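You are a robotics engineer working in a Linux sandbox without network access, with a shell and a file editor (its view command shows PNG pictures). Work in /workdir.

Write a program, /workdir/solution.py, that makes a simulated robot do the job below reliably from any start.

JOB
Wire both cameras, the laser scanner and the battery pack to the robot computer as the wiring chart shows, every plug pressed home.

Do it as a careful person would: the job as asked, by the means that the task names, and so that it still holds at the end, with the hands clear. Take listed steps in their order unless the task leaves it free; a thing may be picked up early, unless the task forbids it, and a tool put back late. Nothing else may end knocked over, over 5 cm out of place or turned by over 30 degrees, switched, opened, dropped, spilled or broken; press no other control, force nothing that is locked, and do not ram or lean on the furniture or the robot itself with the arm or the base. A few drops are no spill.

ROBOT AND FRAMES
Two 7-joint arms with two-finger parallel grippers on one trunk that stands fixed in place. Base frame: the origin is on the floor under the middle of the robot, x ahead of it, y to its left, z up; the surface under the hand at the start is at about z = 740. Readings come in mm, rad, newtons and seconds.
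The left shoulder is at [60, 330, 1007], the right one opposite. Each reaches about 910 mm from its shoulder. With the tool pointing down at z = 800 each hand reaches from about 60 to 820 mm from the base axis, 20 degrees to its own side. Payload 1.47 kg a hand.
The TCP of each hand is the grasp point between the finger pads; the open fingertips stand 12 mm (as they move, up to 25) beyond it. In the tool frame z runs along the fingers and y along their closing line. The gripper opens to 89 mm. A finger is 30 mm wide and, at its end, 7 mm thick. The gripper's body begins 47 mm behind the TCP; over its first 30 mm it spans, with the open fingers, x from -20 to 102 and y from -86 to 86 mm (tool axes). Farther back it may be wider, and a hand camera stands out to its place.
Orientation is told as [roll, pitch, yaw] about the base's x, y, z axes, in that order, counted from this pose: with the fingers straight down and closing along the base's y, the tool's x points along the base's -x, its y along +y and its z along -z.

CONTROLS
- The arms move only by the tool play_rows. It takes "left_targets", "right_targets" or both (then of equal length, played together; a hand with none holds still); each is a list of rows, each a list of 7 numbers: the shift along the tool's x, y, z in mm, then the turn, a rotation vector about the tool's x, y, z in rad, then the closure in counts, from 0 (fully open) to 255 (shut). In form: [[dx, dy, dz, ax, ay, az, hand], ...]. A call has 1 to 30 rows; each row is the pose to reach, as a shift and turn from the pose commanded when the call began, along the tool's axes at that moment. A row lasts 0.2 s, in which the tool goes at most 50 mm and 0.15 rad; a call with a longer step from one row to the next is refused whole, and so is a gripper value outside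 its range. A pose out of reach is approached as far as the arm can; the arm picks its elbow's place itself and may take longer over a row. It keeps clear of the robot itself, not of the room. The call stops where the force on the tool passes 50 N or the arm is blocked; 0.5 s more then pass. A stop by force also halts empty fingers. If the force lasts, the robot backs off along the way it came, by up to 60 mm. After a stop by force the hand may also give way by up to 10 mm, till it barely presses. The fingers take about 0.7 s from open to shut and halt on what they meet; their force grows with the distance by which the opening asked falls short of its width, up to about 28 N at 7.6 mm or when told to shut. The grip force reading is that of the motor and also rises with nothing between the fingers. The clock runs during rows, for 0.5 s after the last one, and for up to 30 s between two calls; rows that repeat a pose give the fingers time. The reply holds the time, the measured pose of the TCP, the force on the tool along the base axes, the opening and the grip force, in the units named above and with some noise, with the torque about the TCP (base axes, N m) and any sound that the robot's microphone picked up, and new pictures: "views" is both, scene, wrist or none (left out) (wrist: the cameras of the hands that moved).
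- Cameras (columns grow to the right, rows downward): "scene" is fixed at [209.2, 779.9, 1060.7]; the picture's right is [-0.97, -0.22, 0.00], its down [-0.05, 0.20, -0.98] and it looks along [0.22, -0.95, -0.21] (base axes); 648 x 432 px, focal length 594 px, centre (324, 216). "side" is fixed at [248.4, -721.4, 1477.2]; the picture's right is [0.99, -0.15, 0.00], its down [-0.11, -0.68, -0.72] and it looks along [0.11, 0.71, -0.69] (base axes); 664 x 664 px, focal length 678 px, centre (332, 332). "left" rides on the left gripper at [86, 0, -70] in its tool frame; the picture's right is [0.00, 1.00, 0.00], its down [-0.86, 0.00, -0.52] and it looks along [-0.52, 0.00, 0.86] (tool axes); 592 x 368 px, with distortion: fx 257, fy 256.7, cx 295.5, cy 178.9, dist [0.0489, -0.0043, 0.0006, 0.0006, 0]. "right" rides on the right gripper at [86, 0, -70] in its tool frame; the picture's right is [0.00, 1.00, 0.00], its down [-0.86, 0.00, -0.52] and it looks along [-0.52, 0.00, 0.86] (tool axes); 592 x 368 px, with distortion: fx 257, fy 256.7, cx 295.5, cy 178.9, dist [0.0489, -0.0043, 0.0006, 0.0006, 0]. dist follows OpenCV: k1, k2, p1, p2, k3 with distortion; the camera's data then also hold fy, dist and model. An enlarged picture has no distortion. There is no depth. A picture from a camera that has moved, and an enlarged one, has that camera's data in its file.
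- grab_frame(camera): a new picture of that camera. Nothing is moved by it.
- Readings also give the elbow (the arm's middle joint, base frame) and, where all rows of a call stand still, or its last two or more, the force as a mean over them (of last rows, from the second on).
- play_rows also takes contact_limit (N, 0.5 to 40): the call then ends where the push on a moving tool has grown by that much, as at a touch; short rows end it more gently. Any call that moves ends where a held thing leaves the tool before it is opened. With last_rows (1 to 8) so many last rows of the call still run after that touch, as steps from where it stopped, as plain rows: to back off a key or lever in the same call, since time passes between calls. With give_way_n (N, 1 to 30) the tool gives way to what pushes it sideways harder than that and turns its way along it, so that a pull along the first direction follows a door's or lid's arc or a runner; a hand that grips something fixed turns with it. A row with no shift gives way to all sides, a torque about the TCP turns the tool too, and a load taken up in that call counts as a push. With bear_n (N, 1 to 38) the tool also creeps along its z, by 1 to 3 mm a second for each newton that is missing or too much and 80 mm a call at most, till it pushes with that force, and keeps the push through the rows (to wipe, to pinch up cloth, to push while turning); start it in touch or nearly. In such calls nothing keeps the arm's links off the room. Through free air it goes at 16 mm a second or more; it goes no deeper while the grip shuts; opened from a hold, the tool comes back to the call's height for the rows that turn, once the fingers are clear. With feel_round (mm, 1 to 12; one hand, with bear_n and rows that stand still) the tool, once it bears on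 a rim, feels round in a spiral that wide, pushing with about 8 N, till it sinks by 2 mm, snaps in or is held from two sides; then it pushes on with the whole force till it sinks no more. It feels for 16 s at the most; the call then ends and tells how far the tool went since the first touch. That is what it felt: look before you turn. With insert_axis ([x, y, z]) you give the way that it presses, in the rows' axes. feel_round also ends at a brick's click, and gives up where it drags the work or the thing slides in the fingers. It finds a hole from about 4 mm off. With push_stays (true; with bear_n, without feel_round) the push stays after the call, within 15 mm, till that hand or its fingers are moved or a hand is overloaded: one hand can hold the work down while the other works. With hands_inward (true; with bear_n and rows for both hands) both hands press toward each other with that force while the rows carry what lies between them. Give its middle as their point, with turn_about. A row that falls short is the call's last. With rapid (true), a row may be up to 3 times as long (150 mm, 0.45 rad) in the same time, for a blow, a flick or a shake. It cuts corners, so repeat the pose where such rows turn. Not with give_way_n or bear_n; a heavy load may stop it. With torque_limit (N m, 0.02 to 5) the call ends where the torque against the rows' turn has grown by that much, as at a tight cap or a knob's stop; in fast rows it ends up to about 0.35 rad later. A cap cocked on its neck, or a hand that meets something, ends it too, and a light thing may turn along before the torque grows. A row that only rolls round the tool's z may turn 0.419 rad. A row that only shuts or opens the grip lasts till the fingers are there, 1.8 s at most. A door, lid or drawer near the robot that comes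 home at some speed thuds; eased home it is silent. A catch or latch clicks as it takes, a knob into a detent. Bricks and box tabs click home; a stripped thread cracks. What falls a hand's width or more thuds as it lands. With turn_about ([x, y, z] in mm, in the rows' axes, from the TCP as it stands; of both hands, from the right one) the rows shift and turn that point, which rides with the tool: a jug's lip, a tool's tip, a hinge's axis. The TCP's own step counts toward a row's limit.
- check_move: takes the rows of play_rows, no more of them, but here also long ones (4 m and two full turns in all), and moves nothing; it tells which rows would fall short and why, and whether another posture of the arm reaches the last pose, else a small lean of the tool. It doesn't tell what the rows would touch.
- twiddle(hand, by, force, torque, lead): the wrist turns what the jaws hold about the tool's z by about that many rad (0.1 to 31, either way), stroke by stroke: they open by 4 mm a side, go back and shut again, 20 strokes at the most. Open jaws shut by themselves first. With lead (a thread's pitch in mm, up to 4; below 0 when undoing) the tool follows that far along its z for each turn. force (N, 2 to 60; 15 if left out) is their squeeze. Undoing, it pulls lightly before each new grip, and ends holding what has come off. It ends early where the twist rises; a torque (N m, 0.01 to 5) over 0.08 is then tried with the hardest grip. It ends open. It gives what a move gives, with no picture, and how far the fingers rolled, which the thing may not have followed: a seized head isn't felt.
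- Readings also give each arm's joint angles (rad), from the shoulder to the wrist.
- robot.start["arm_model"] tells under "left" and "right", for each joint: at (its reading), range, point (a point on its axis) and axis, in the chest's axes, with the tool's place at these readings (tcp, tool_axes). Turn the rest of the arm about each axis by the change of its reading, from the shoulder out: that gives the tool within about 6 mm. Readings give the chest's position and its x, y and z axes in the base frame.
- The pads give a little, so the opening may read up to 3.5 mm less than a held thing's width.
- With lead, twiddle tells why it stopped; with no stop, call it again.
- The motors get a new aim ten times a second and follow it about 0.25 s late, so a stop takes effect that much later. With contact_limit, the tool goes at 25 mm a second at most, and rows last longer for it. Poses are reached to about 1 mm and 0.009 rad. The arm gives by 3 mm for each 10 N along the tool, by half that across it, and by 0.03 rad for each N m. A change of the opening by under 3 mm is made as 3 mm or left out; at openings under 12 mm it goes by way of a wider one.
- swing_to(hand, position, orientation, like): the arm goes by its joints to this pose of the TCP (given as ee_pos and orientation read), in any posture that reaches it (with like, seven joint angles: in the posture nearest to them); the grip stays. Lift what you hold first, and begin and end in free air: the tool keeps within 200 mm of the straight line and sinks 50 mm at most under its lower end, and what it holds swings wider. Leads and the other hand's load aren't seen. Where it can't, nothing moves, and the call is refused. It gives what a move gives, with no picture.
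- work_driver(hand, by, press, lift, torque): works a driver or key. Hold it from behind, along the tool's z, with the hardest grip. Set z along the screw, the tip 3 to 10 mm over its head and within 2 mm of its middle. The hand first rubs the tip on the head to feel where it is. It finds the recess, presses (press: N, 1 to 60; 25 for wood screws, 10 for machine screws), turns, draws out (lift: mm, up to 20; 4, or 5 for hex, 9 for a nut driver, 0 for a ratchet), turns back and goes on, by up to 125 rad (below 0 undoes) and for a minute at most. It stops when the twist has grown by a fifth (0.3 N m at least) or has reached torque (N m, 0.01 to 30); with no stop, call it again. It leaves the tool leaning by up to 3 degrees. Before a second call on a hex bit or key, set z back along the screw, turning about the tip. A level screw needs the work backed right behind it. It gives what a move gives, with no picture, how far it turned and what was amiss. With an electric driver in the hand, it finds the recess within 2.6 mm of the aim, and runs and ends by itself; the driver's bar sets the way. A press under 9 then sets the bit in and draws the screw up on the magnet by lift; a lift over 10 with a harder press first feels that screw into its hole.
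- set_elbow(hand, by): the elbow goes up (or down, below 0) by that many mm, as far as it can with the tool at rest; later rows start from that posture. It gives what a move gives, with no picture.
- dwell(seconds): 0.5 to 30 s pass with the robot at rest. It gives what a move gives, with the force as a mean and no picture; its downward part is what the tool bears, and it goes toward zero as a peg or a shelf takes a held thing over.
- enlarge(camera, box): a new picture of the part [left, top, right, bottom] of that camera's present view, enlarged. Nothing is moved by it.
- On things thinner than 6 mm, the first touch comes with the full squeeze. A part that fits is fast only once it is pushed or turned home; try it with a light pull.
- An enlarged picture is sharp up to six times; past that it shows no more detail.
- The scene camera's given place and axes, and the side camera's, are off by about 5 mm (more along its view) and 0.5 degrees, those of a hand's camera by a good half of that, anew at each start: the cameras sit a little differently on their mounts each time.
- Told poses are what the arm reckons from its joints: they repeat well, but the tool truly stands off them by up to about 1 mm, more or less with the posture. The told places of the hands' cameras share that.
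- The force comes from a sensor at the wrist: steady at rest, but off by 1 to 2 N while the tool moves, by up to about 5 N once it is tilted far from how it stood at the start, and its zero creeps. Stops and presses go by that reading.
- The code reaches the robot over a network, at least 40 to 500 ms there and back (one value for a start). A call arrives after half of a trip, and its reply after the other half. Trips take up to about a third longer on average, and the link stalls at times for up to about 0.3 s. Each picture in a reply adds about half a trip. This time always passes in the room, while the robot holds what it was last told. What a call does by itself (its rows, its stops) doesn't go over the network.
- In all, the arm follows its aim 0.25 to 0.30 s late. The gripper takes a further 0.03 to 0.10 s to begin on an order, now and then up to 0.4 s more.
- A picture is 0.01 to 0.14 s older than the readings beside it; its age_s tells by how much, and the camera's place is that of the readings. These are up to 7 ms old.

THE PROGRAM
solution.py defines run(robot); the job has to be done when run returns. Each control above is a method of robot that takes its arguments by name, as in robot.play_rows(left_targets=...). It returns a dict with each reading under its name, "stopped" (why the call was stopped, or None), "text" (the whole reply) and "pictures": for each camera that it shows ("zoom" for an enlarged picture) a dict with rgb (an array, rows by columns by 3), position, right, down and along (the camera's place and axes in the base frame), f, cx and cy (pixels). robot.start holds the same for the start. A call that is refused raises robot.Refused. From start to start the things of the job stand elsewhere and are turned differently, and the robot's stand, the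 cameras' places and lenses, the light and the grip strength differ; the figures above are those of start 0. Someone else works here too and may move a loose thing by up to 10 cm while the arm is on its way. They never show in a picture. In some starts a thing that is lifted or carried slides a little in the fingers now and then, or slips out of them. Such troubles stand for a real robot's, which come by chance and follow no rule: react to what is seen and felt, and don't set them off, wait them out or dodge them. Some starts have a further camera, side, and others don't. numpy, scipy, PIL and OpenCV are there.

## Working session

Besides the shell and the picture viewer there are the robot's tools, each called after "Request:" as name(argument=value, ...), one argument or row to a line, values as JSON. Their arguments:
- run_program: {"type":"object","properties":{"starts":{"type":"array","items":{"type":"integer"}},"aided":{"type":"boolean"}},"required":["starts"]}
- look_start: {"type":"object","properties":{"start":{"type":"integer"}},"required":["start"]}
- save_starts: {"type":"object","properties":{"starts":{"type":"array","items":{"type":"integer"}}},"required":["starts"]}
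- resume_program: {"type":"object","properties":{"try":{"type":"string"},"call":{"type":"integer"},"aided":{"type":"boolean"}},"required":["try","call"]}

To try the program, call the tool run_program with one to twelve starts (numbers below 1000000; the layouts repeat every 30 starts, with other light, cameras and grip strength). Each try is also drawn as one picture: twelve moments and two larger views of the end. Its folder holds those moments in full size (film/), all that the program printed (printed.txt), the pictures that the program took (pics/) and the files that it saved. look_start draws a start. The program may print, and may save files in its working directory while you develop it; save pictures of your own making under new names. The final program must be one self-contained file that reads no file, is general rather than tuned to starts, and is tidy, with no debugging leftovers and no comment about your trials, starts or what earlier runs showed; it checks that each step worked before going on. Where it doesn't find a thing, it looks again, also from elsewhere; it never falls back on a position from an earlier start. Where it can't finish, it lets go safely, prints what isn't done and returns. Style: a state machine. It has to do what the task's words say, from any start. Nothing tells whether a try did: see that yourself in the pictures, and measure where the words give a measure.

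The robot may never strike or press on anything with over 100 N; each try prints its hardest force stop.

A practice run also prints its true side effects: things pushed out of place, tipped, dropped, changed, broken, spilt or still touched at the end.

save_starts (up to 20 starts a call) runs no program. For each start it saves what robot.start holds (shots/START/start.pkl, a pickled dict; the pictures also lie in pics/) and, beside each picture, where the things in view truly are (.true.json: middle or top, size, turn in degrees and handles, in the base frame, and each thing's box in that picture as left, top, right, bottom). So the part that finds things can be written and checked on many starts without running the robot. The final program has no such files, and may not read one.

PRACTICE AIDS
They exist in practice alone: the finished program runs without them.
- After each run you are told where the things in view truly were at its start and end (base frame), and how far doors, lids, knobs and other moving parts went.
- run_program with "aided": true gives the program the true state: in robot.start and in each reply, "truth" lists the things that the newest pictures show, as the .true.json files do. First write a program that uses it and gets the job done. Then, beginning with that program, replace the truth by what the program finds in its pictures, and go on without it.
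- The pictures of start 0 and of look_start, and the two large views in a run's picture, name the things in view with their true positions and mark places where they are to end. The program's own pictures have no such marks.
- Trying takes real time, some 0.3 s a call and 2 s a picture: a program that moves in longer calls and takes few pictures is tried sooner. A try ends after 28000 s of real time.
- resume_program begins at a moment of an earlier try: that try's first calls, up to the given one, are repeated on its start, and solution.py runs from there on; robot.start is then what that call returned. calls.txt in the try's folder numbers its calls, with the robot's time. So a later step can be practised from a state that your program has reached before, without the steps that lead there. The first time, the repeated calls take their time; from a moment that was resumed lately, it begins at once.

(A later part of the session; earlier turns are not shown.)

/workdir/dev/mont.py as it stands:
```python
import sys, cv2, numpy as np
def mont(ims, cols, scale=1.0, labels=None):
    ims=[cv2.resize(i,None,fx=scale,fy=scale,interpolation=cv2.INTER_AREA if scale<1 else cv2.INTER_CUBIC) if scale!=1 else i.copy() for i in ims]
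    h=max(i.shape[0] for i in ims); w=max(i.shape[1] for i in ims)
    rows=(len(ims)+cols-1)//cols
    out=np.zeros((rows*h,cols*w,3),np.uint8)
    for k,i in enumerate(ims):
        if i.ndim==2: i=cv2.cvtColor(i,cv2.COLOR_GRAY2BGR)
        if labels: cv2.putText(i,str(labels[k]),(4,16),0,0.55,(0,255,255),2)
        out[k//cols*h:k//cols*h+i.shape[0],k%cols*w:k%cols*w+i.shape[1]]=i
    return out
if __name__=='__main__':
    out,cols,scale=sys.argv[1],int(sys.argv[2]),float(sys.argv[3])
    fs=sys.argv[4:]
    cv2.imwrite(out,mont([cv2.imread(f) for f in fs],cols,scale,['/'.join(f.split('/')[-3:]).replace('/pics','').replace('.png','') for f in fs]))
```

```bash
cd /workdir && sed -n 56,372p src/f_plug.py
```

```text
THICK = 4.2  # more than a cord's or a boot's radius, less than a plug's
NUDGES = np.diag([0.1, 0.1, 0.1, 0.005, 0.005, 0.005])


def hull(view, points):
    """The points that make the outline of a convex part, in order, and their pixels."""
    pixels = view.project(points)
    order = cv2.convexHull(pixels.astype(np.float32), returnPoints=False)[:, 0]
    return points[order], pixels[order]


def within(polygon, pixels, margin):
    edges = np.roll(polygon, -1, 0) - polygon
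    normals = unit(edges[:, ::-1] * [1, -1] + 1e-12)
    return (((pixels[:, None] - polygon) * normals).sum(2) < margin).all(1)


def outline(view, lead, pose):
    """Points along the free outline of a plug's coloured parts, and their normals in the picture."""
    body, boot, tip, stub = (hull(view, pose.apply(part)) for part in (lead.body, lead.boot, lead.tip, lead.stub))
    from_ahead = (view.camera.p - pose.p) @ pose.R[:, 0] > lead.half[0]
    scale = view.scale(pose.p)
    points, normals = [], []
    for (corners, pixels), covers in ((body, [boot, stub] + [tip] * int(from_ahead)), (boot, [body, stub])):
        edges = np.roll(pixels, -1, 0) - pixels
        run = np.concatenate([[0], np.cumsum(np.linalg.norm(edges, axis=1))])
        stations = np.arange(0, run[-1], scale)
        k = np.searchsorted(run, stations, "right") - 1
        share = ((stations - run[k]) / (run[k + 1] - run[k]))[:, None]
        at = pixels[k] + share * edges[k]
        free = view.shows(at, 3)
        for cover in [part[1] for part in covers] + view.covers:
            free &= ~within(cover, at, 0.4 * scale)
        points.append((corners[k] + share * (np.roll(corners, -1, 0) - corners)[k])[free])
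        normals.append(unit(edges[k][:, ::-1] * [1, -1])[free])
    return np.vstack(points), np.vstack(normals)


def edge_offsets(view, lead, points, normals, reach):
    """How far outward, in mm, the colour's edge lies from each outline point; nan where none is."""
    mask, tint = lead.layers(view)
    scale = view.scale(points.mean(0))
    steps = np.arange(-int(2 * reach * scale) - 8, int(2 * reach * scale) + 9) / 2
    pixels = view.project(points)[:, None] + steps[:, None] * normals[:, None]
    inside, level = sample(mask, pixels), sample(tint, pixels)
    fall = level[:, 4:-8] - level[:, 8:-4]
    ends = (inside[:, :-12] > 0.5) & (inside[:, 12:] < 0.5)
    steps = steps[6:-6]
    crest = np.zeros(fall.shape, bool)
    crest[:, 1:-1] = (fall[:, 1:-1] >= fall[:, :-2]) & (fall[:, 1:-1] > fall[:, 2:])
    merit = np.where(ends & crest, fall / (1 + (steps / (reach * scale)) ** 2), 0)
    rows, k = np.arange(len(points)), np.clip(merit.argmax(1), 1, len(steps) - 2)
    a, b, c = fall[rows, k - 1], fall[rows, k], fall[rows, k + 1]
    found = steps[k] + 0.25 * (a - c) / np.minimum(a - 2 * b + c, -1e-6)
    return np.where(merit.max(1) > 2, found / scale, np.nan)


def even_share(weight, doubt):
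    """How much of an even offset all round the outline is to be put down to blur and shade."""
    total = weight @ weight + 1e-9
    return (1 - 1 / np.sqrt(1 + total * doubt ** 2)) / total


def edge_rows(view, lead, pose, reach):
    """How well a plug's outline meets the colour's edges, from 0 to 1, and weighted equations for a better fit.

    Their columns stand for a nudge of the plug, a shift across the picture, and the edge's offset.
    """
    points, normals = outline(view, lead, pose) if view.scale(pose.p) > 0 else ([], [])
    if len(points) < 8:
        return 0.0, np.zeros((0, 9))
    offsets = edge_offsets(view, lead, points, normals, reach)
    scale, found = view.scale(pose.p), np.isfinite(offsets)
    doubt = np.hypot(0.8 / scale, 0.1)
    points, normals, offsets = points[found], normals[found], offsets[found]
    moved = np.array([view.project((pose.nudged(nudge) * pose.inverse()).apply(points)) for nudge in NUDGES])
    slopes = ((moved - view.project(points)) * normals).sum(2).T / scale / NUDGES.diagonal()
    weight = 0.35 / doubt / np.hypot(1, offsets / max(reach / 3, doubt)) ** 1.5
    rows = np.column_stack([slopes, normals, offsets]) * weight[:, None]
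    rows -= np.outer(weight, weight @ rows) * even_share(weight, doubt)
    return np.exp(-0.5 * (offsets / (doubt + 0.15)) ** 2).sum() / len(found), rows


def fit_plug(views, lead, pose, reaches=(5, 4, 3, 2, 1.5, 1, 1), holds=None):
    """Move a plug's pose till its outline meets the colour's edges in all views.

    Two cameras may disagree a little.  holds(pose) may give further misses, each in units of its own
    doubt.  Returns the pose and, for each view, the share of the outline that has an edge on it.
    """
    count = len(views)
    shares, shifts, firmness = np.zeros(count), np.zeros((count, 2)), 1.5 if count > 1 else 100
    for reach in reaches:
        system = [np.column_stack([np.diag([0.3, 0.3, 0.3, 4, 4, 4] + 2 * count * [firmness]),
                                   np.append(np.zeros(6), -firmness * shifts)])]
        for n, view in enumerate(views):
            shares[n], rows = edge_rows(view, lead, pose.shifted(view.camera.R[:, :2] @ shifts[n]), reach)
            system.append(np.column_stack([rows[:, :6], np.kron(np.eye(count)[[n]], rows[:, 6:8]), rows[:, 8]]))
        if holds:
            miss = holds(pose)
            slopes = np.array([holds(pose.nudged(nudge)) - miss for nudge in NUDGES]).T / NUDGES.diagonal()
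            system.append(np.column_stack([slopes, np.zeros((len(miss), 2 * count)), -miss]))
        system = np.vstack(system)
        step = np.linalg.lstsq(system[:, :-1], system[:, -1], rcond=None)[0]
        pose, shifts = pose.nudged(step), shifts + step[6:].reshape(count, 2)
    return pose, shares


def rolled(pose, angle):
    return pose.nudged(np.array([0, 0, 0, angle, 0, 0]))


def pointing(way):
    """The orientation of a plug that points that way and lies as flat as it can."""
    across = unit(np.cross(EZ, way) + [0, 1e-6, 0])
    return np.stack([way, across, np.cross(way, across)], 1)


def unrolled(lead, plug):
    """The pose of a plug, with a round one taken to lie flat unless it stands."""
    return Pose(plug.p, pointing(plug.R[:, 0])) if lead.keyless and abs(plug.R[2, 0]) < 0.8 else plug


def lying(lead):
    """A hold for fit_plug that keeps a plug down on the bench."""
    return lambda pose: np.array([(pose.apply(lead.body)[:, 2].min() - BENCH) / 1.5, pose.R[2, 0] / 0.2])


def staying(plug, place_doubts, turn_doubts):
    """A hold for fit_plug that keeps a plug near a pose; the doubts are along and about its own axes."""
    back = plug.inverse()
    return lambda pose: np.concatenate([back.apply(pose.p) / place_doubts, turn_vector(back.R @ pose.R) / turn_doubts])


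def laid_flat(lead, plug):
    """The plug's pose laid exactly on the bench, or None if it does not lie on its broad side there."""
    tipped = abs(plug.R[2, 1]) > 0.2 and not (lead.keyless and abs(plug.R[2, 2]) < 0.2)
    if tipped or abs(plug.R[2, 0]) > 0.08 or plug.p[2] > BENCH + lead.half[2] + 2.5:
        return None
    return Pose([*plug.p[:2], BENCH + lead.half[2]], pointing(unit(plug.R[:, 0] * [1, 1, 0])))


def space_grid(low, high, step):
    return np.stack(np.meshgrid(*(np.arange(a, b + 1, step) for a, b in zip(low, high))), -1).reshape(-1, 3)


def girth_map(view, lead):
    """For each pixel: its distance from the edge of the lead's colour."""
    return cv2.distanceTransform(np.uint8(lead.layers(view)[0]), cv2.DIST_L2, 5)


def girths(views, maps, points):
    """For each view: half the width, in mm, of the colour where the points appear."""
    return np.array([sample(m, view.project(points)) / view.scale(points) for view, m in zip(views, maps)])


def thick_spots(views, lead, origin, known):
    """Places where the lead's colour is thicker than its cord, apart from known ones."""
    maps = [girth_map(view, lead) for view in views]

    def erase(place):
        for view, girth in zip(views, maps):
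            cv2.circle(girth, tuple(int(v) for v in view.project(place)), int(21 * view.scale(place)), 0, -1)

    for place in known:
        erase(place)
    spots = []
    in_space = space_grid(origin + [-340, -305, BENCH + 5], origin + [80, 290, BENCH + 110], 4)
    on_bench = space_grid(origin + [-340, -305, BENCH + 6], origin + [-45, 290, BENCH + 6], 2)
    for grid, agreed in ((in_space, np.min), (on_bench, np.max)):
        grid = grid[agreed(girths(views, maps, grid), 0) > THICK]
        for _ in range(3 if len(grid) else 0):
            thickness = agreed(girths(views, maps, grid), 0)
            if thickness.max() > THICK:
                spots.append(grid[thickness.argmax()])
                erase(spots[-1])
    return spots


def find_plug(views, lead, near):
    """The pose of the plug that close views show near a place, or None."""
    grid = space_grid(near - 16, near + 16, 2)
    grid = grid[grid[:, 2] > BENCH + 3]
    views = [view for view in views if girths([view], [girth_map(view, lead)], grid).max() > THICK]
    if not views:
        return None
    maps = [girth_map(view, lead) for view in views]
    ways = unit(np.random.default_rng(0).normal(size=(900, 3)))
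    if len(views) == 1:
        grid, ways = grid[grid[:, 2] < BENCH + 9], unit(ways * [1, 1, 0.1])
    thickness = girths(views, maps, grid).min(0) if len(grid) else np.zeros(1)
    if thickness.max() < 0.8 * THICK:
        return None
    middle = grid[thickness > 0.75 * thickness.max()].mean(0)
    stations = np.array([-30, -26, -22, -18, -12, -6, 6, 11, 21, 25])
    along = np.minimum(girths(views, maps, middle + stations[:, None, None] * ways), 2.5).sum(0)
    merits = np.where(stations < 20, 1, -1) @ along
    best, level = ways[merits.argmax()], ways[(merits - 99 * (np.abs(ways[:, 2]) > 0.15)).argmax()]
    holds = lying(lead) if len(views) == 1 else None
    found = None
    for way in (best, level, -level, -best):
        for roll in np.radians([0, 45] if lead.keyless else [0, 45, 90, 135]):
            pose, shares = fit_plug(views, lead, rolled(Pose(middle, pointing(way)), roll), holds=holds)
            if found is None or shares.sum() > found[1].sum():
                found = pose, shares
            if found[1].min() > 0.88:
                return found[0]
    return found[0] if found[1].max() > 0.8 or found[1].min() > 0.6 else None


def cord_spots(views, lead, origin, anchor):
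    """Poses along the lead's cord where nearly all views agree on it, the farthest from the anchor first."""
    points = space_grid(origin + [-340, -300, BENCH + 3], origin + [80, 280, BENCH + 110], 2)
    lacks = np.zeros(len(points), int)
    for view in views:
        lacks += sample(lead.layers(view)[0], view.project(points)) < 0.5
        points, lacks = points[lacks < 2], lacks[lacks < 2]
        if not len(points):
            return []
    spots = []
    for point in points[np.argsort(40 * lacks - np.linalg.norm(points - anchor, axis=1))]:
        apart = np.linalg.norm(points - point, axis=1)
        if len(spots) < 14 and (apart < 11).sum() > 15 and all(np.linalg.norm(point - s.p) > 18 for s in spots):
            near, weights = points[apart < 11], 5.0 ** -lacks[apart < 11]
            middle = np.average(near, 0, weights)
            spreads, ways = np.linalg.eigh(np.cov(near.T, aweights=weights))
            if spreads[2] > 3 * spreads[1]:
                spots.append(Pose(middle, pointing(ways[:, 2] * np.copysign(1, ways[:, 2] @ (middle - anchor)))))
    return spots


def meetings(views, leads, origin):
    """The patches of the bench in front of the rig, each as a list of places, where some of the leads meet."""
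    grid = level_grid(origin[0] + np.arange(-340, -44, 2), origin[1] + np.arange(-305, 296, 2), BENCH + 4)
    near = 0
    for lead in leads:
        seen = np.max([sample(lead.layers(view)[0], view.project(grid)) for view in views], 0) > 0.4
        near += cv2.dilate(np.uint8(seen), np.ones((5, 5)))
    count, labels = cv2.connectedComponents(np.uint8(near > 1))
    return sorted((grid[labels == k] for k in range(1, count)), key=len, reverse=True)[:8]


def lies_under(view, lead, other, place):
    """Whether a close view of a place shows the lead cut in two by the other."""
    scale = view.scale(place)

    def disc(size):
        return cv2.getStructuringElement(cv2.MORPH_ELLIPSE, 2 * (2 * round(size * scale / 2) + 1,))

    solid = cv2.morphologyEx(lead.layers(view)[0], cv2.MORPH_CLOSE, disc(1.2))
    _, labels, sizes, _ = cv2.connectedComponentsWithStats(np.uint8(solid))
    cord = cv2.morphologyEx(other.layers(view)[0], cv2.MORPH_OPEN, disc(2))
    touched = np.unique(labels[cv2.dilate(cord, disc(4)) > 0])
    return (sizes[touched[touched > 0], cv2.CC_STAT_AREA] > 20 * scale ** 2).sum() > 1


def seated(lead, socket, heading=0.0):
    """The pose of a plug that is home in the socket at that place."""
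    return Pose(socket + lead.half[0] * EZ, turn(heading * EZ) @ [[0, 0, -1], [0, -1, 0], [-1, 0, 0]])


def fills(views, lead, socket):
    """Whether any of the views shows something as thick as a plug, in the lead's colour, over the socket."""
    column = socket + np.arange(10, 25)[:, None] * EZ
    return girths(views, [girth_map(view, lead) for view in views], column).max() > 0.8 * THICK


def find_standing(views, lead, socket):
    """The pose of the lead's plug if the views show it standing in the socket, home or not; else None."""
    fits = [fit_plug(views, lead, seated(lead, socket + height * EZ, heading))
            for height in (0, lead.depth / 2) for heading in ((0, np.pi / 4) if lead.keyless else (0,))]
    plug, shares = max(fits, key=lambda fit: fit[1].sum())
    off = plug.apply(lead.nose) - socket
    stands = np.hypot(*off[:2]) < 4 and -lead.depth - 4 < off[2] < -1.5 and plug.R[2, 0] < -0.95
    return plug if stands and shares.mean() > 0.5 else None


def fit_near(view, lead, plug):
    """Correct a plug's pose, known from afar, by one close view; the likeliest guess that fits well is taken."""
    flat = laid_flat(lead, plug)
    guesses = [(flat, [4, 4, 0.1], [0.01, 0.005, 0.1])] if flat else []
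    guesses += [(rolled(plug, roll), [1.5] * 3, [0.06, 0.03, 0.05]) for roll in (0, -0.25, 0.25, -0.5, 0.5)]
    fits = []
    for pose, *doubts in guesses:
        if all(shares[0] < 0.75 for _, shares in fits):
            fits.append(fit_plug([view], lead, pose, holds=staying(pose, *doubts)))
    return max(enumerate(fits), key=lambda numbered: numbered[1][1][0] + 0.1 * (numbered[0] == 0))[1]


def span(lead, R, way):
    """How wide a plug is along a way."""
    return 11.8 if lead.keyless else 2 * np.abs(way @ R) @ lead.half


def squared(lead, held):
    """A plug's pose in the tool's frame once the fingers have shut on two of its sides."""
    way = unit(held.R[:, 0] * [1, 0, 1])
    flat = np.stack([way, EY, np.cross(way, EY)], 1)
    quarters = [flat @ turn(k * np.pi / 2 * EX) for k in range(4)]
    return Pose(held.p * [1, 0, 1], min(quarters, key=lambda R: angle_between(R, held.R)))


def fit_held(view, lead, before, tool, gap):
    """The pose of a plug in the fingers, from the hand's own camera and from how it sat before.

    The picture tells little of how far away the plug is, so in that direction it is taken to have stayed.
    """
    closing = tool.R[:, 1]
    across = 1.2 if abs(unit(before.p - view.camera.p) @ before.R[:, 0]) > 0.6 else 0.45
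    stays = staying(before, [1.2 if lead.keyless else 2.5, across, across], [0.3, 0.035, 0.035])

    def holds(pose):
        return np.array([(pose.p - tool.p) @ closing / 0.4, pose.R[:, 0] @ closing / 0.02,
                         (span(lead, pose.R, closing) - gap) / 0.5, *stays(pose)])

    return fit_plug([view], lead, before, holds=holds)
```

```bash
cd /workdir && R=runs/031_start94; python dev/mont.py /tmp/m1.png 3 0.7 $R/d019_held.jpg $R/d029_held.jpg $R/d056_held.jpg $R/d067_far.jpg $R/d068_far.jpg $R/d079_held.jpg $R/d084_stand.jpg $R/d085_stand.jpg $R/d092_stand.jpg; ls $R/pics | head -30 | tr '\n' ' '
```

```text
000_left.json 000_left.png 000_right.json 000_right.png 000_scene.json 000_scene.png 000_side.json 000_side.png 007_zoom.json 007_zoom.png 010_zoom.json 010_zoom.png 017_zoom.json 017_zoom.png 018_zoom.json 018_zoom.png 030_zoom.json 030_zoom.png 031_zoom.json 031_zoom.png 036_zoom.json 036_zoom.png 038_zoom.json 038_zoom.png 039_zoom.json 039_zoom.png 040_zoom.json 040_zoom.png 041_zoom.json 041_zoom.png 
```

View /tmp/m1.png

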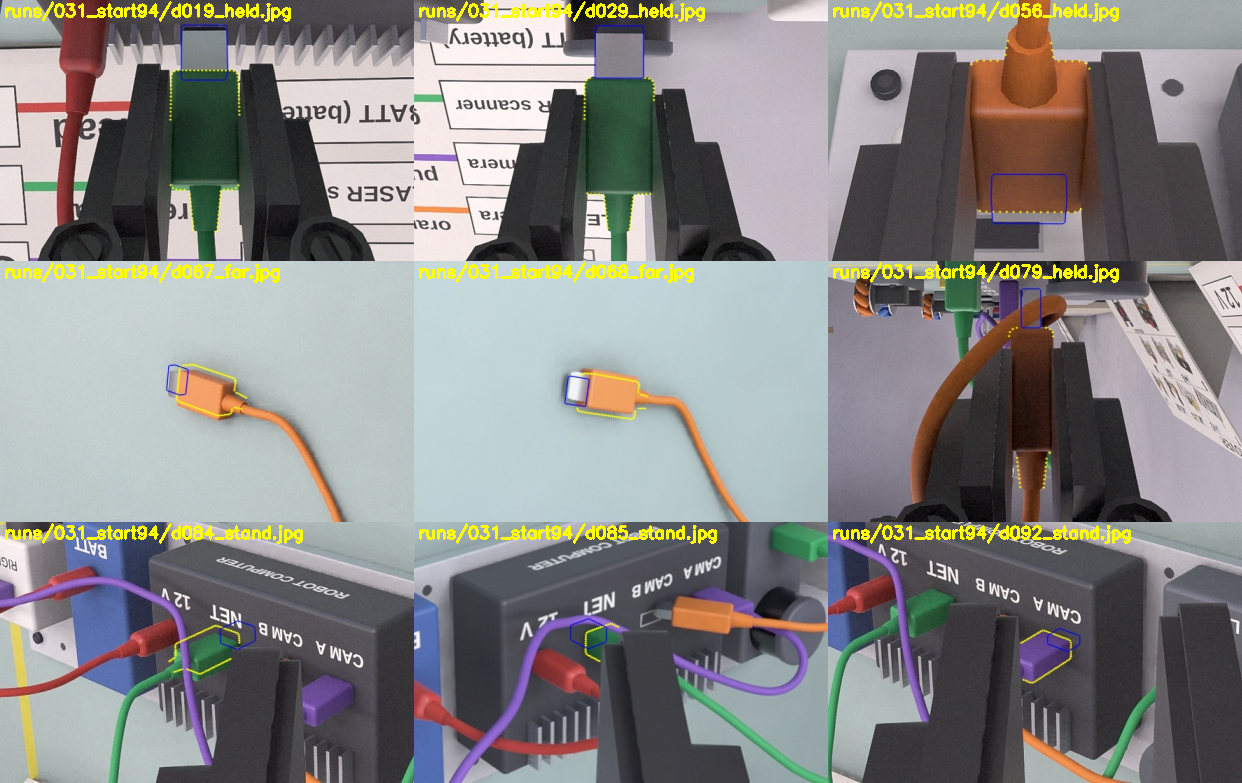

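```bash
cd /workdir && sed -n 1,40p runs/031_start94/log.txt | sed 's/  */ /g' | cut -c1-170; echo ...; sed -n 196,230p runs/031_start94/log.txt | sed 's/  */ /g' | cut -c1-170;  echo ...; sed -n 470,492p runs/031_start94/log.txt | sed 's/  */ /g' | cut -c1-170
```

```text
 #1 play_ l t3 p[ 415.6 203.8 1079.6] q[ 1.4 -0.5 -0.8 2. -0.4 1.5 -2.4] F[0. 0. 0.] M[-1. 0. 0.] gap36.0 
 # off [ 0.1 -0.2 0. ]
 #2 swing l t4 p[ 464.6 358.6 1062.9] q[ 1.6 -1.1 -1.3 1.8 -0.3 1.7 -2.8] F[0. 0.2 0.1] M[1. 0. 0.] gap36.0 
 #3 play_ r t6 p[ 455.8 -82.1 1022.4] q[ 0.5 -0. 0.1 1.9 0. 1.3 -2.6] F[ 0.1 0.2 -0.3] M[-1. 2. 1.] gap36.4 
 # off [ 0.1 -0.1 0. ]
 #4 swing r t8 p[ 459.8 -148.4 1042.6] q[ 1. -0.4 -0.6 2.2 -0. 1. -2.7] F[-0.1 0.2 0.2] M[-4. -1. 0.] gap36.4 
 #5 swing r t9 p[ 465. -216.3 1062.2] q[ 1.6 -0.8 -1.3 2. -0.1 1.4 -2.8] F[-0.4 0.3 0.5] M[-10. -6. -3.] gap36.4 
 # off [ 0.2 -0. -0. ]
 sockets 7 origin [621.5 71.4 0.3] [ 0.4 -0.2 2.5] [0. 0. 0.]
 # off [-0.3 -0. -0.1]
 sockets 7 origin [623.5 72. 0.4] [0.6 0.7 2.3] [-0.6 -0.8 -0.5]
 #9 swing l t13 p[ 600.2 375.2 1088.8] q[ 1.6 -0.7 -1.2 1.9 -1. 1.2 -2.8] F[ 0. 0. -0.3] M[ 0. -2. 1.] gap36.0 
 #10 swing l t15 p[ 667.8 238.7 1170.3] q[ 1.7 -0.3 -1.2 2. -1.6 0.8 -2.8] F[ 0.1 -0.9 0.1] M[ 4. -1. 14.] gap36.0 
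 #11 swing l t18 p[ 614.1 44.9 1064.2] q[ 1.6 0.1 -1.2 2.1 -2.1 0.3 -2.8] F[ 0.2 -1.2 -0.3] M[ 5. -4. 17.] gap36.0 
 #12 swing l t20 p[496.1 82.1 851.8] q[ 1.7 0.5 -1.2 2.1 -2.8 -0.2 -2.7] F[ 0. -0.4 -0.4] M[ 4. -7. 4.] gap36.0 
 # off [ 0.7 -0.2 0.2]
 # off [ 0.7 -0.2 0.2]
 sockets 4 origin [626.2 72.9 0.3] [0.2 1.4 3.3] [-0.1 0.2 0.6]
 #16 swing l t25 p[ 613.9 42. 1068.1] q[ 1.6 0.1 -1.2 2. -2.1 0.3 -2.8] F[ 0.3 -1.4 -0.1] M[ 6. -1. 19.] gap36.0 
 #17 swing l t27 p[ 668.6 237.5 1176.7] q[ 1.5 -0.2 -1.2 2. -1.5 0.7 -2.8] F[-0.1 -1.1 -0.2] M[ 7. -4. 15.] gap36.0 
 #18 swing l t28 p[ 602.9 376.5 1091.7] q[ 1.6 -0.7 -1.2 1.9 -0.9 1.2 -2.8] F[-0.3 -0.3 -0.4] M[ 5. -7. 2.] gap36.0 
 #19 swing l t30 p[ 466.6 359.8 1063.3] q[ 1.6 -1.1 -1.3 1.8 -0.3 1.7 -2.8] F[0. 0.1 0.3] M[ 2. 0. -1.] gap36.0 
 #20 swing r t32 p[ 516.8 4.4 1258.9] q[ 1.3 -0.3 -0.7 1.9 0.5 0.6 -2.2] F[-0.7 -0.1 0. ] M[ 1. -5. -6.] gap36.4 
 #21 swing r t34 p[ 555.9 147.7 1142. ] q[ 0.9 0.2 -0. 1.8 1.1 -0.1 -1.6] F[0. 0.2 0.1] M[-2. 1. 0.] gap36.4 
 #22 swing r t37 p[498.1 62.9 851.3] q[ 0.6 0.7 0.5 1.8 1.7 -0.9 -1. ] F[ 0.3 0.3 -0.4] M[-3. 0. -2.] gap36.4 
 # off [-0.1 0.2 0.1]
 # off [-0.1 0.2 0.1]
 sockets 4 origin [625.2 72.7 -0. ] [0.2 1.7 3.6] [ 1.9 1.2 -0.6]
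 #26 swing r t41 p[ 556.5 147.1 1139.2] q[ 1. 0.2 -0.1 1.8 1.1 -0.1 -1.6] F[ 0.3 -0.1 0.5] M[-2. 5. 5.] gap36.4 
 #27 swing r t43 p[ 519.1 4.8 1256.1] q[ 1.3 -0.3 -0.7 1.9 0.5 0.6 -2.2] F[-0.3 -0.2 0.9] M[-9. 3. -2.] gap36.4 
 #28 swing r t45 p[ 465.8 -214.5 1063.6] q[ 1.6 -0.8 -1.3 2. -0.1 1.4 -2.8] F[0.2 0.5 0.4] M[-10. 2. 4.] gap36.4 
 # off [-0.3 -0.2 -0.3]
 # off [ 0. -0.2 0.5]
UPPER ['red', 'green', 'orange', 'purple'] of 4
 # off [-0.4 -0.1 -0.2]
 # off [ 0. -0.2 0.5]
 plug red p[-75.3 -95.3 745.9] d[ 1 -100 0] roll2 [0.81, 0.78] d001
 # off [-0.4 -0.1 -0.2]
 # off [ 0. -0.2 0.5]
 plug red p[-77.7 196.3 745.5] d[ -1 100 0] roll-2 [0.61, 0.74] d003
...
 #125 swing l t186 p[ 475.2 -16.1 1155. ] q[ 1. -0.1 -0.5 1.9 0.9 1.1 -2.3] F[-0.6 -0.3 0.2] M[ 7. -6. 7.] gap25.2 
 #126 swing l t188 p[530.8 -71.2 909.7] q[ 0.7 0.3 -0.1 2. 1.5 0.7 -2.1] F[-0.5 -0.7 -0.1] M[ 7. -5. 8.] gap25.2 
 #127 play_ l t190 p[531. -71.3 798. ] q[ 0.6 0.6 -0.1 2. 1.7 0.7 -2.4] F[-0.6 -0.5 0. ] M[ 7. -6. 7.] gap25.2 
 # off [-0.2 0.1 -0.2]
 # off [-0.2 0.1 -0.2]
 close p[ -89. -160.4 745.9] d[ 13 -99 0] roll0 cost3.2 (1, 35) p[-9. 0. 28.] lean35.0 yaw0.0 roll-0.0 [0.88] d017
 #129 play_ l t192 p[533.7 -69.8 783.4] q[ 0.6 0.6 -0.1 1.9 1.8 0.7 -2.4] F[-0.5 -0.5 0. ] M[ 8. -6. 7.] gap25.2 
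 # off [-0.3 0.5 0. ]
 #130 play_ l t194 p[533.8 -69.8 769.5] q[ 0.6 0.7 -0.1 1.9 1.8 0.7 -2.4] F[-0.3 -0.5 0.1] M[ 8. -3. 5.] gap25.2 
 # off [-0.2 0.5 0.1]
 #131 play_ l t196 p[533.7 -69.7 769.3] q[ 0.6 0.7 -0.1 1.9 1.8 0.7 -2.4] F[-0.4 -0.4 0.2] M[ 9. -4. 6.] gap16.9 
 # off [-0.3 0.6 -0.1]
 #132 play_ l t199 p[533.5 -70.7 850. ] q[ 0.6 0.5 -0.1 2. 1.6 0.7 -2.2] F[-0.6 -0.6 -0.1] M[10. -6. 7.] gap16.9 
 # off [-0.5 -0.4 -0. ]
 # off [-0.5 -0.4 -0. ]
 held p[-8.7 -0.1 28.6] lean35.6 yaw0.4 roll1.3 area 38 gap 16.9 [0.77] d018
 #134 swing l t202 p[545.7 -8.3 860.4] q[ 1.2 0.4 -0.6 2. 0.7 0.6 -2.1] F[-0.3 -0.5 -0.3] M[ 7. -6. 3.] gap17.3 
 #135 swing l t204 p[556.7 54. 869.7] q[ 1.6 0.5 -1.1 2.3 0.1 0.1 -2.5] F[-0.5 -0.7 -0.7] M[ 8. -11. 7.] gap17.3 
 #136 play_ l t205 p[602.2 54.4 865. ] q[ 1.4 0.5 -0.9 2.1 0.1 0.1 -2.6] F[-0.5 -0.6 -0.5] M[ 8. -8. 6.] gap17.3 
 # off [ 0.5 0.2 -0.3]
 # off [ 0.5 0.2 -0.3]
 sockets 0 origin [625.4 72.5 0.1]
 entry head0 away [-1. -0.] cost0.0
 #138 play_ l t207 p[601.5 54.1 848.8] q[ 1.3 0.6 -0.8 2.1 0.2 0.1 -2.6] F[-0.4 -0.5 -0.6] M[ 6. -8. 5.] gap17.3 
 # off [-0.2 -0.1 -0.5]
 # off [-0.2 -0.1 -0.5]
 held p[-8.9 -0. 28.3] lean34.2 yaw0.1 roll1.5 area 43 gap 17.3 [0.81] d019
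 #140 play_ l t209 p[601.6 54.1 842.8] q[ 1.3 0.6 -0.8 2.1 0.2 0.1 -2.6] F[-0.4 -0.7 -0.6] M[ 8. -8. 6.] gap17.3 
 # off [-0.6 0.1 -0.6]
 #141 play_ l t210 p[602. 53.8 836.2] q[ 1.3 0.6 -0.8 2.1 0.2 0.1 -2.6] F[-0.3 -0.6 -0.5] M[ 7. -7. 5.] gap17.3 
 # off [-0.2 -0.2 0.3]
 #142 play_ l t212 p[602.4 54.2 834.1] q[ 1.3 0.6 -0.8 2.1 0.2 0.1 -2.6] F[-0.9 -0.5 5.4] M[ 8. -21. 7.] gap17.3 
 # off [ 0.9 -0.2 4.2]
 #143 play_ l t214 p[602.4 54.2 834.1] q[ 1.3 0.6 -0.8 2.1 0.2 0.1 -2.6] F[-2.6 0.3 9. ] M[ 10. -20. 8.] gap17.3 
 # off [ 1.8 -0.5 6.7]
...
 #263 play_ l t392 p[515.1 251. 850.2] q[ 2.5 -0.9 -1.9 1.8 -1. 1.7 -2.7] F[-0.9 0.2 -0.2] M[ -3. -12. -3.] gap16.9 
 # off [-0.1 0.9 0.2]
 # off [-0.1 0.9 0.2]
 held p[-1.8 -0. 27.6] lean55.2 yaw0.4 roll1.1 area 48 gap 16.9 [0.97] d028
 #265 swing l t394 p[524.1 234.9 852.6] q[ 2.3 -0.7 -1.7 2.2 -1.4 1.4 -2. ] F[-0.5 -0.2 -0.2] M[ 3. -6. 0.] gap16.9 
 #266 swing l t396 p[533.7 217. 854.3] q[ 2.2 -0.6 -1.7 2.5 -1.8 1.1 -1.3] F[-0.6 -0.5 -0.6] M[ 7. -10. 5.] gap17.3 
 #267 swing l t398 p[542.4 199.8 856.4] q[ 2. -0.5 -1.7 2.5 -2.4 0.8 -0.9] F[-0.9 -0.2 -0.4] M[ 3. -11. 6.] gap17.3 
 #268 play_ l t400 p[587.7 200. 851.2] q[ 2.1 -0.6 -1.9 2.4 -2.4 0.8 -1. ] F[-0.3 -0.5 -0.7] M[ 4. -10. 8.] gap17.3 
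 # off [-0. -0.2 -0.2]
 # off [-0. -0.2 -0.2]
 sockets 1 origin [625.4 72.6 0.1] LASER[-0.2 3.5 0. ]
 entry head0 away [-1. -0.] cost0.0
 #270 play_ l t401 p[587.6 203.9 835.3] q[ 2.2 -0.7 -1.9 2.4 -2.4 0.8 -1. ] F[-0.5 -0.6 -0.4] M[ 5. -7. 10.] gap17.3 
 # off [ 0.1 0.1 -0.1]
 # off [ 0.1 0.1 -0.1]
 held p[-1.8 0. 27.7] lean55.3 yaw0.5 roll0.9 area 48 gap 17.3 [0.72] d029
 #272 play_ l t403 p[587.5 203.7 829.4] q[ 2.2 -0.7 -1.9 2.4 -2.4 0.8 -1. ] F[-0.5 -0.6 -0.5] M[ 6. -8. 9.] gap16.9 
 # off [ 0. -0.2 0.1]
 #273 play_ l t404 p[587.9 204. 821.8] q[ 2.2 -0.7 -1.9 2.4 -2.5 0.8 -1. ] F[-0.7 -0.5 -0.6] M[ 4. -11. 8.] gap16.9 
 # off [0.4 0.1 0. ]
 #274 play_ l t406 p[587.6 203.7 817.8] q[ 2.2 -0.7 -1.9 2.4 -2.5 0.9 -1. ] F[ 0.7 -0.4 2.4] M[ 6. -18. 7.] gap16.9 
 # off [ 0.9 -0.3 2. ]
 #275 play_ l t408 p[588.3 204. 816.3] q[ 2.2 -0.7 -2. 2.4 -2.5 0.9 -1. ] F[ 1.4 -1. 4.5] M[ 7. -27. 8.] gap16.9 
```

```bash
cd /workdir && cat dev/dbg.py | cut -c1-220
```

```text
# ---------------------------------------------------------------- DEV LOGGING
import builtins as _b, sys as _sys, os as _os
BUDGET=(170,500)
np.set_printoptions(precision=1,suppress=True,linewidth=220)
_log=open('log.txt','w')
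def note(*a): _b.print(*a,file=_log,flush=True)
def print(*a): note('!!',*a); _b.print(*[str(x)[:70] for x in a])
def _P(P): return f"p{P.p} d{(P.R[:,0]*100).round().astype(int)} roll{np.degrees(np.arctan2(P.R[2,1],P.R[2,2])):.0f}"
def _H(P):
    d=P.R[:,0]; return f"p{P.p} lean{np.degrees(np.arctan2(d[0],d[2])):.1f} yaw{np.degrees(d[1]):.1f} roll{(np.degrees(np.arctan2(P.R[1,2],-P.R[1,1]))+90)%180-90:.1f}"
def _T(J,L,P):
    c=P.p+P.R[:,0]*(L.depth-10)/2; T=[np.array(t['centre'])-c for t in J.hands.readings.get('truth') or [] if t['name']==L.name+' plug']
    return 'true-est'+str(min(T,key=np.linalg.norm)) if T else ''
_n=[0]
def _draw(name,v,L,P):
    k=1.0; im=np.clip(255*(v.rgb[:,:,::-1]/255.)**.75,0,255).astype(np.uint8).copy()
    if P is not None and v.scale(P.p)>0:
        pts,_=outline(v,L,P)
        for q in v.project(pts): cv2.circle(im,tuple(np.round(q*8).astype(int)),7,(0,255,255),-1,cv2.LINE_AA,3)
        cv2.polylines(im,[np.round(hull(v,P.apply(L.tip))[1]*8).astype(np.int32)],True,(255,0,0),1,cv2.LINE_AA,3)
    _n[0]+=1; cv2.imwrite(f'd{_n[0]:03d}_{name}.jpg',im); return f'd{_n[0]:03d}'
def _keep(name,**k):
    def pk(x):
        if isinstance(x,Pose): return ('pose',x.p,x.R)
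        if isinstance(x,View): return ('view',cv2.imencode('.png',x.rgb)[1],x.camera.p,x.camera.R,x.f,x.centre,x.covers)
        if isinstance(x,Lead): return ('lead',x.name)
        if isinstance(x,list): return [pk(y) for y in x]
        return x
    _pickle.dump({a:pk(b) for a,b in k.items()},open(f'k{_n[0]:03d}_{name}.pkl','wb'))
_fits=[]
_fp=fit_plug
def fit_plug(views,lead,pose,*a,**k):
    r=_fp(views,lead,pose,*a,**k); _fits.append((views,r,pose)); return r
def _wrap(cls,name,after):
    if not hasattr(cls,name): return
    f=getattr(cls,name)
    @functools.wraps(f)
    def g(self,*a,**k):
        _fits.clear() if cls is Job else None; t=_time.process_time()
        try: r=f(self,*a,**k)
        except Hitch:
            if cls is Job and _fits and self.task:
                v,(P,sh),P0=_fits[-1]; note('  fail',_draw('fail_'+name,v[0],self.task.lead,P),[x[1][1].round(2).tolist() for x in _fits][:6],_T(self,self.task.lead,P0))
                _keep('fail_'+name,views=v,lead=self.task.lead,before=P0,tool=self.hands.pose(self.task.hand),gap=self.hands.gap(self.task.hand),truth=self.hands.readings.get('truth')); _fits.clear()
            raise
        after(self,r,_time.process_time()-t,*a,**k); return r
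    setattr(cls,name,g)
def _call(s,r,t,control,**k):
    s.ncall=getattr(s,'ncall',0)+1
    if control in('play_rows','swing_to'):
        h=k.get('hand') or ('left' if 'left_targets' in k else 'right'); x=r['text']
        extra=[l for l in x.split('\n') if not l.startswith(('left','right','clock','chest','stops so far','stopped')) and l.strip()]
        note(f"    #{s.ncall} {control[:5]} {h[0]} t{r['clock']:.0f} p{np.array(r[h+'_ee_pos'])} q{s.joints(h)} F{np.array(r[h+'_contact_force'])} M{np.array(r[h+'_moment'])*100} gap{r[h+'_finger_gap']}",(r['stopped'] or
_wrap(Hands,'call',_call)
_fpl=find_plug
def find_plug(views,lead,near):
    P=_fpl(views,lead,near)
    if P is None: note('  noplug',lead.name,near,[_draw('none',v,lead,None) for v in views]); _keep('none',views=views,lead=lead,near=near)
    else: note('  plug',lead.name,_P(P.shifted(-_J[0].rig.origin)),_fp(views,lead,P,(1,))[1].round(2).tolist(),_T(_J[0],lead,P),[_draw('far',v,lead,P) for v in views][0]); _keep('far',views=views,lead=lead,near=near,pose
    return P
_lu=lies_under; _lun={}
def lies_under(view,lead,other,place):
    r=_lu(view,lead,other,place)
    if id(view) not in _lun: _lun[id(view)]=(view,_draw('meet',view,None,None)); _keep('meet',views=[view],place=place)
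    if r: note('  under',lead.name,other.name,_lun[id(view)][1])
    return r
_wrap(Job,'uppermost',lambda s,r,t,l: len(l)>1 and note('UPPER',[x.name for x in r],'of',len(l)))
def _pt(s,r,t,*a):
    _pickle.dump(dict(origin=s.rig.origin,home=s.home,lead=s.lead.name,plugs=[(p.p,p.R,n) for p,n in s.plugs[s.lead]],q={h:s.hands.joints(h) for h in HANDS},front=np.uint8(2*(s.ground(s.views).heights[90:410,380:1000]-BE
    p=r and r.plans[0]; lead=s.lead
    note(f'#{s.hands.ncall} TASK',lead.name,'NONE' if r is None else f"{r.socket} {'STANDING ' if r.standing else ''}{r.hand} y{r.plug.p[1]-s.rig.origin[1]:.0f} plan{p.cost:.1f} grasp{p.option.cost:.1f} {p.option.style} 
_wrap(Job,'plan_task',_pt); _wrap(Job,'plan_fetch',_pt); _wrap(Job,'plan_hoist',_pt)
def _ap(s,r,t):
    k=s.task; v,(P,sh),P0=_fits[-1]; note(' close',_P(k.plug.shifted(-s.rig.origin)),f'cost{k.grasp.cost:.1f}',k.grasp.style,_H(k.grasp.tool.inverse()*k.plug),sh.round(2).tolist(),_T(s,k.lead,k.plug),_draw('close',v[0],k
    _keep('close',views=v,lead=k.lead,before=P0,pose=P,truth=s.hands.readings.get('truth'))
_wrap(Job,'approach',_ap)
def _mh(s,r,t):
    k=s.task; T=s.hands.pose(k.hand); P=T*k.held; v=_fits[0][0][0]; note(' held',_H(k.held),'area',pad_touch(k.lead,k.held)[0],'gap',s.hands.gap(k.hand),_fp([v],k.lead,P,(1,))[1].round(2).tolist(),_T(s,k.lead,P),_draw('h
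    _keep('held',views=[v],lead=k.lead,before=_fits[0][2],pose=P,tool=T,gap=s.hands.gap(k.hand),truth=s.hands.readings.get('truth'))
_wrap(Job,'measure_hold',_mh)
def _ss(s,r,t,*a): note(' sockets',len(r),'origin',s.rig.origin,*([n+str(p-s.rig.socket(n)) for n,p in r.items()] if len(a[1])==1 else [s.rig.mount_error(h).p for h in HANDS]))
_wrap(Job,'sight_sockets',_ss)
_fs=find_standing
def find_standing(views,lead,socket):
    P=_fs(views,lead,socket); S=seated(lead,socket); Q=P or S
    note('  standing',lead.name,None if P is None else P.p-S.p,_fp(views,lead,Q,(1,))[1].round(2).tolist(),_T(_J[0],lead,S),[_draw('stand',v,lead,Q) for v in views][0]); return P
def _F(s): return s.hands.load(s.task.hand)[0]
def _tip(s):
    k=s.task; a=k.entry.away(); return ((s.hands.pose(k.hand)*k.held).apply(k.lead.nose)-k.hole)@np.array([a,np.cross(EZ,a),EZ]).T
_steps=[]
def _pr(s,r,t): _steps.clear(); _steps.append(('at',_tip(s),_F(s)))
_wrap(Job,'probe',_pr)
def _sl(h,r,t,*a,**k):
    s=_J[0]
    if k.get('stride')==2 and s.task.held and s.task.entry: _steps.append(('',_tip(s),_F(s)))
_wrap(Hands,'slide',_sl)
def _ps(s,r,t):
    k=s.task; a=k.entry.away(); M=np.array([a,np.cross(EZ,a),EZ]).T; f0=_steps[0][2] if _steps[0][0] else 0*_steps[0][2]
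    note(' press',k.pecks,r.__name__,'SNAP' if 'snap' in s.hands.sounds else '','at',_steps[0][1],' '.join('%.1f@%.0f'%(-p[2],(f-f0)[2]) for _,p,f in _steps[1:]),'end',_steps[-1][1][:2],((_steps[-1][2]-f0)@M)[:2]); _step
_wrap(Job,'press',_ps); _wrap(Job,'push_home',lambda s,r,t:(note(' PUSH_HOME',s.task.socket in s.home),_ps(s,r,t)))
def _sw(h,r,t,hand,q):
    if not r: note(' REFUSED',hand,np.round(h.joints(hand),2).tolist(),np.round(q,2).tolist())
_wrap(Hands,'swing',_sw)
def _cr(s,r,t): k=s.task; note(' entry head%.0f'%np.degrees(k.entry.heading),'away',k.entry.away()[:2],'cost%.1f'%k.entry.cost)
_wrap(Job,'carry',_cr)
def _in(s,r,t): note('INSPECT home',sorted(s.home))
_wrap(Job,'inspect',_in)
_wrap(Job,'calibrate',lambda s,r,t:_pickle.dump(s.rig.__dict__,open('rig.pkl','wb')))
for _nm in ('search','fetch','hoist','lay_down'): _wrap(Job,_nm,lambda s,r,t,n=_nm: note(f'#{s.hands.ncall} DONE',n))
def _rw(s,r,t,hand,*a,**k): note('    # off',s.pose(hand).p-s.aims[hand].p)
_wrap(Hands,'rows',_rw); _wrap(Hands,'enlarge',_rw)
BUDGET=(950,2700)
_J=[]
def main(robot):
    _J.append(Job(robot))
    try: _J[0].run()
    except Exception:
        import traceback; note(traceback.format_exc()); _b.print(traceback.format_exc()[-300:])
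```

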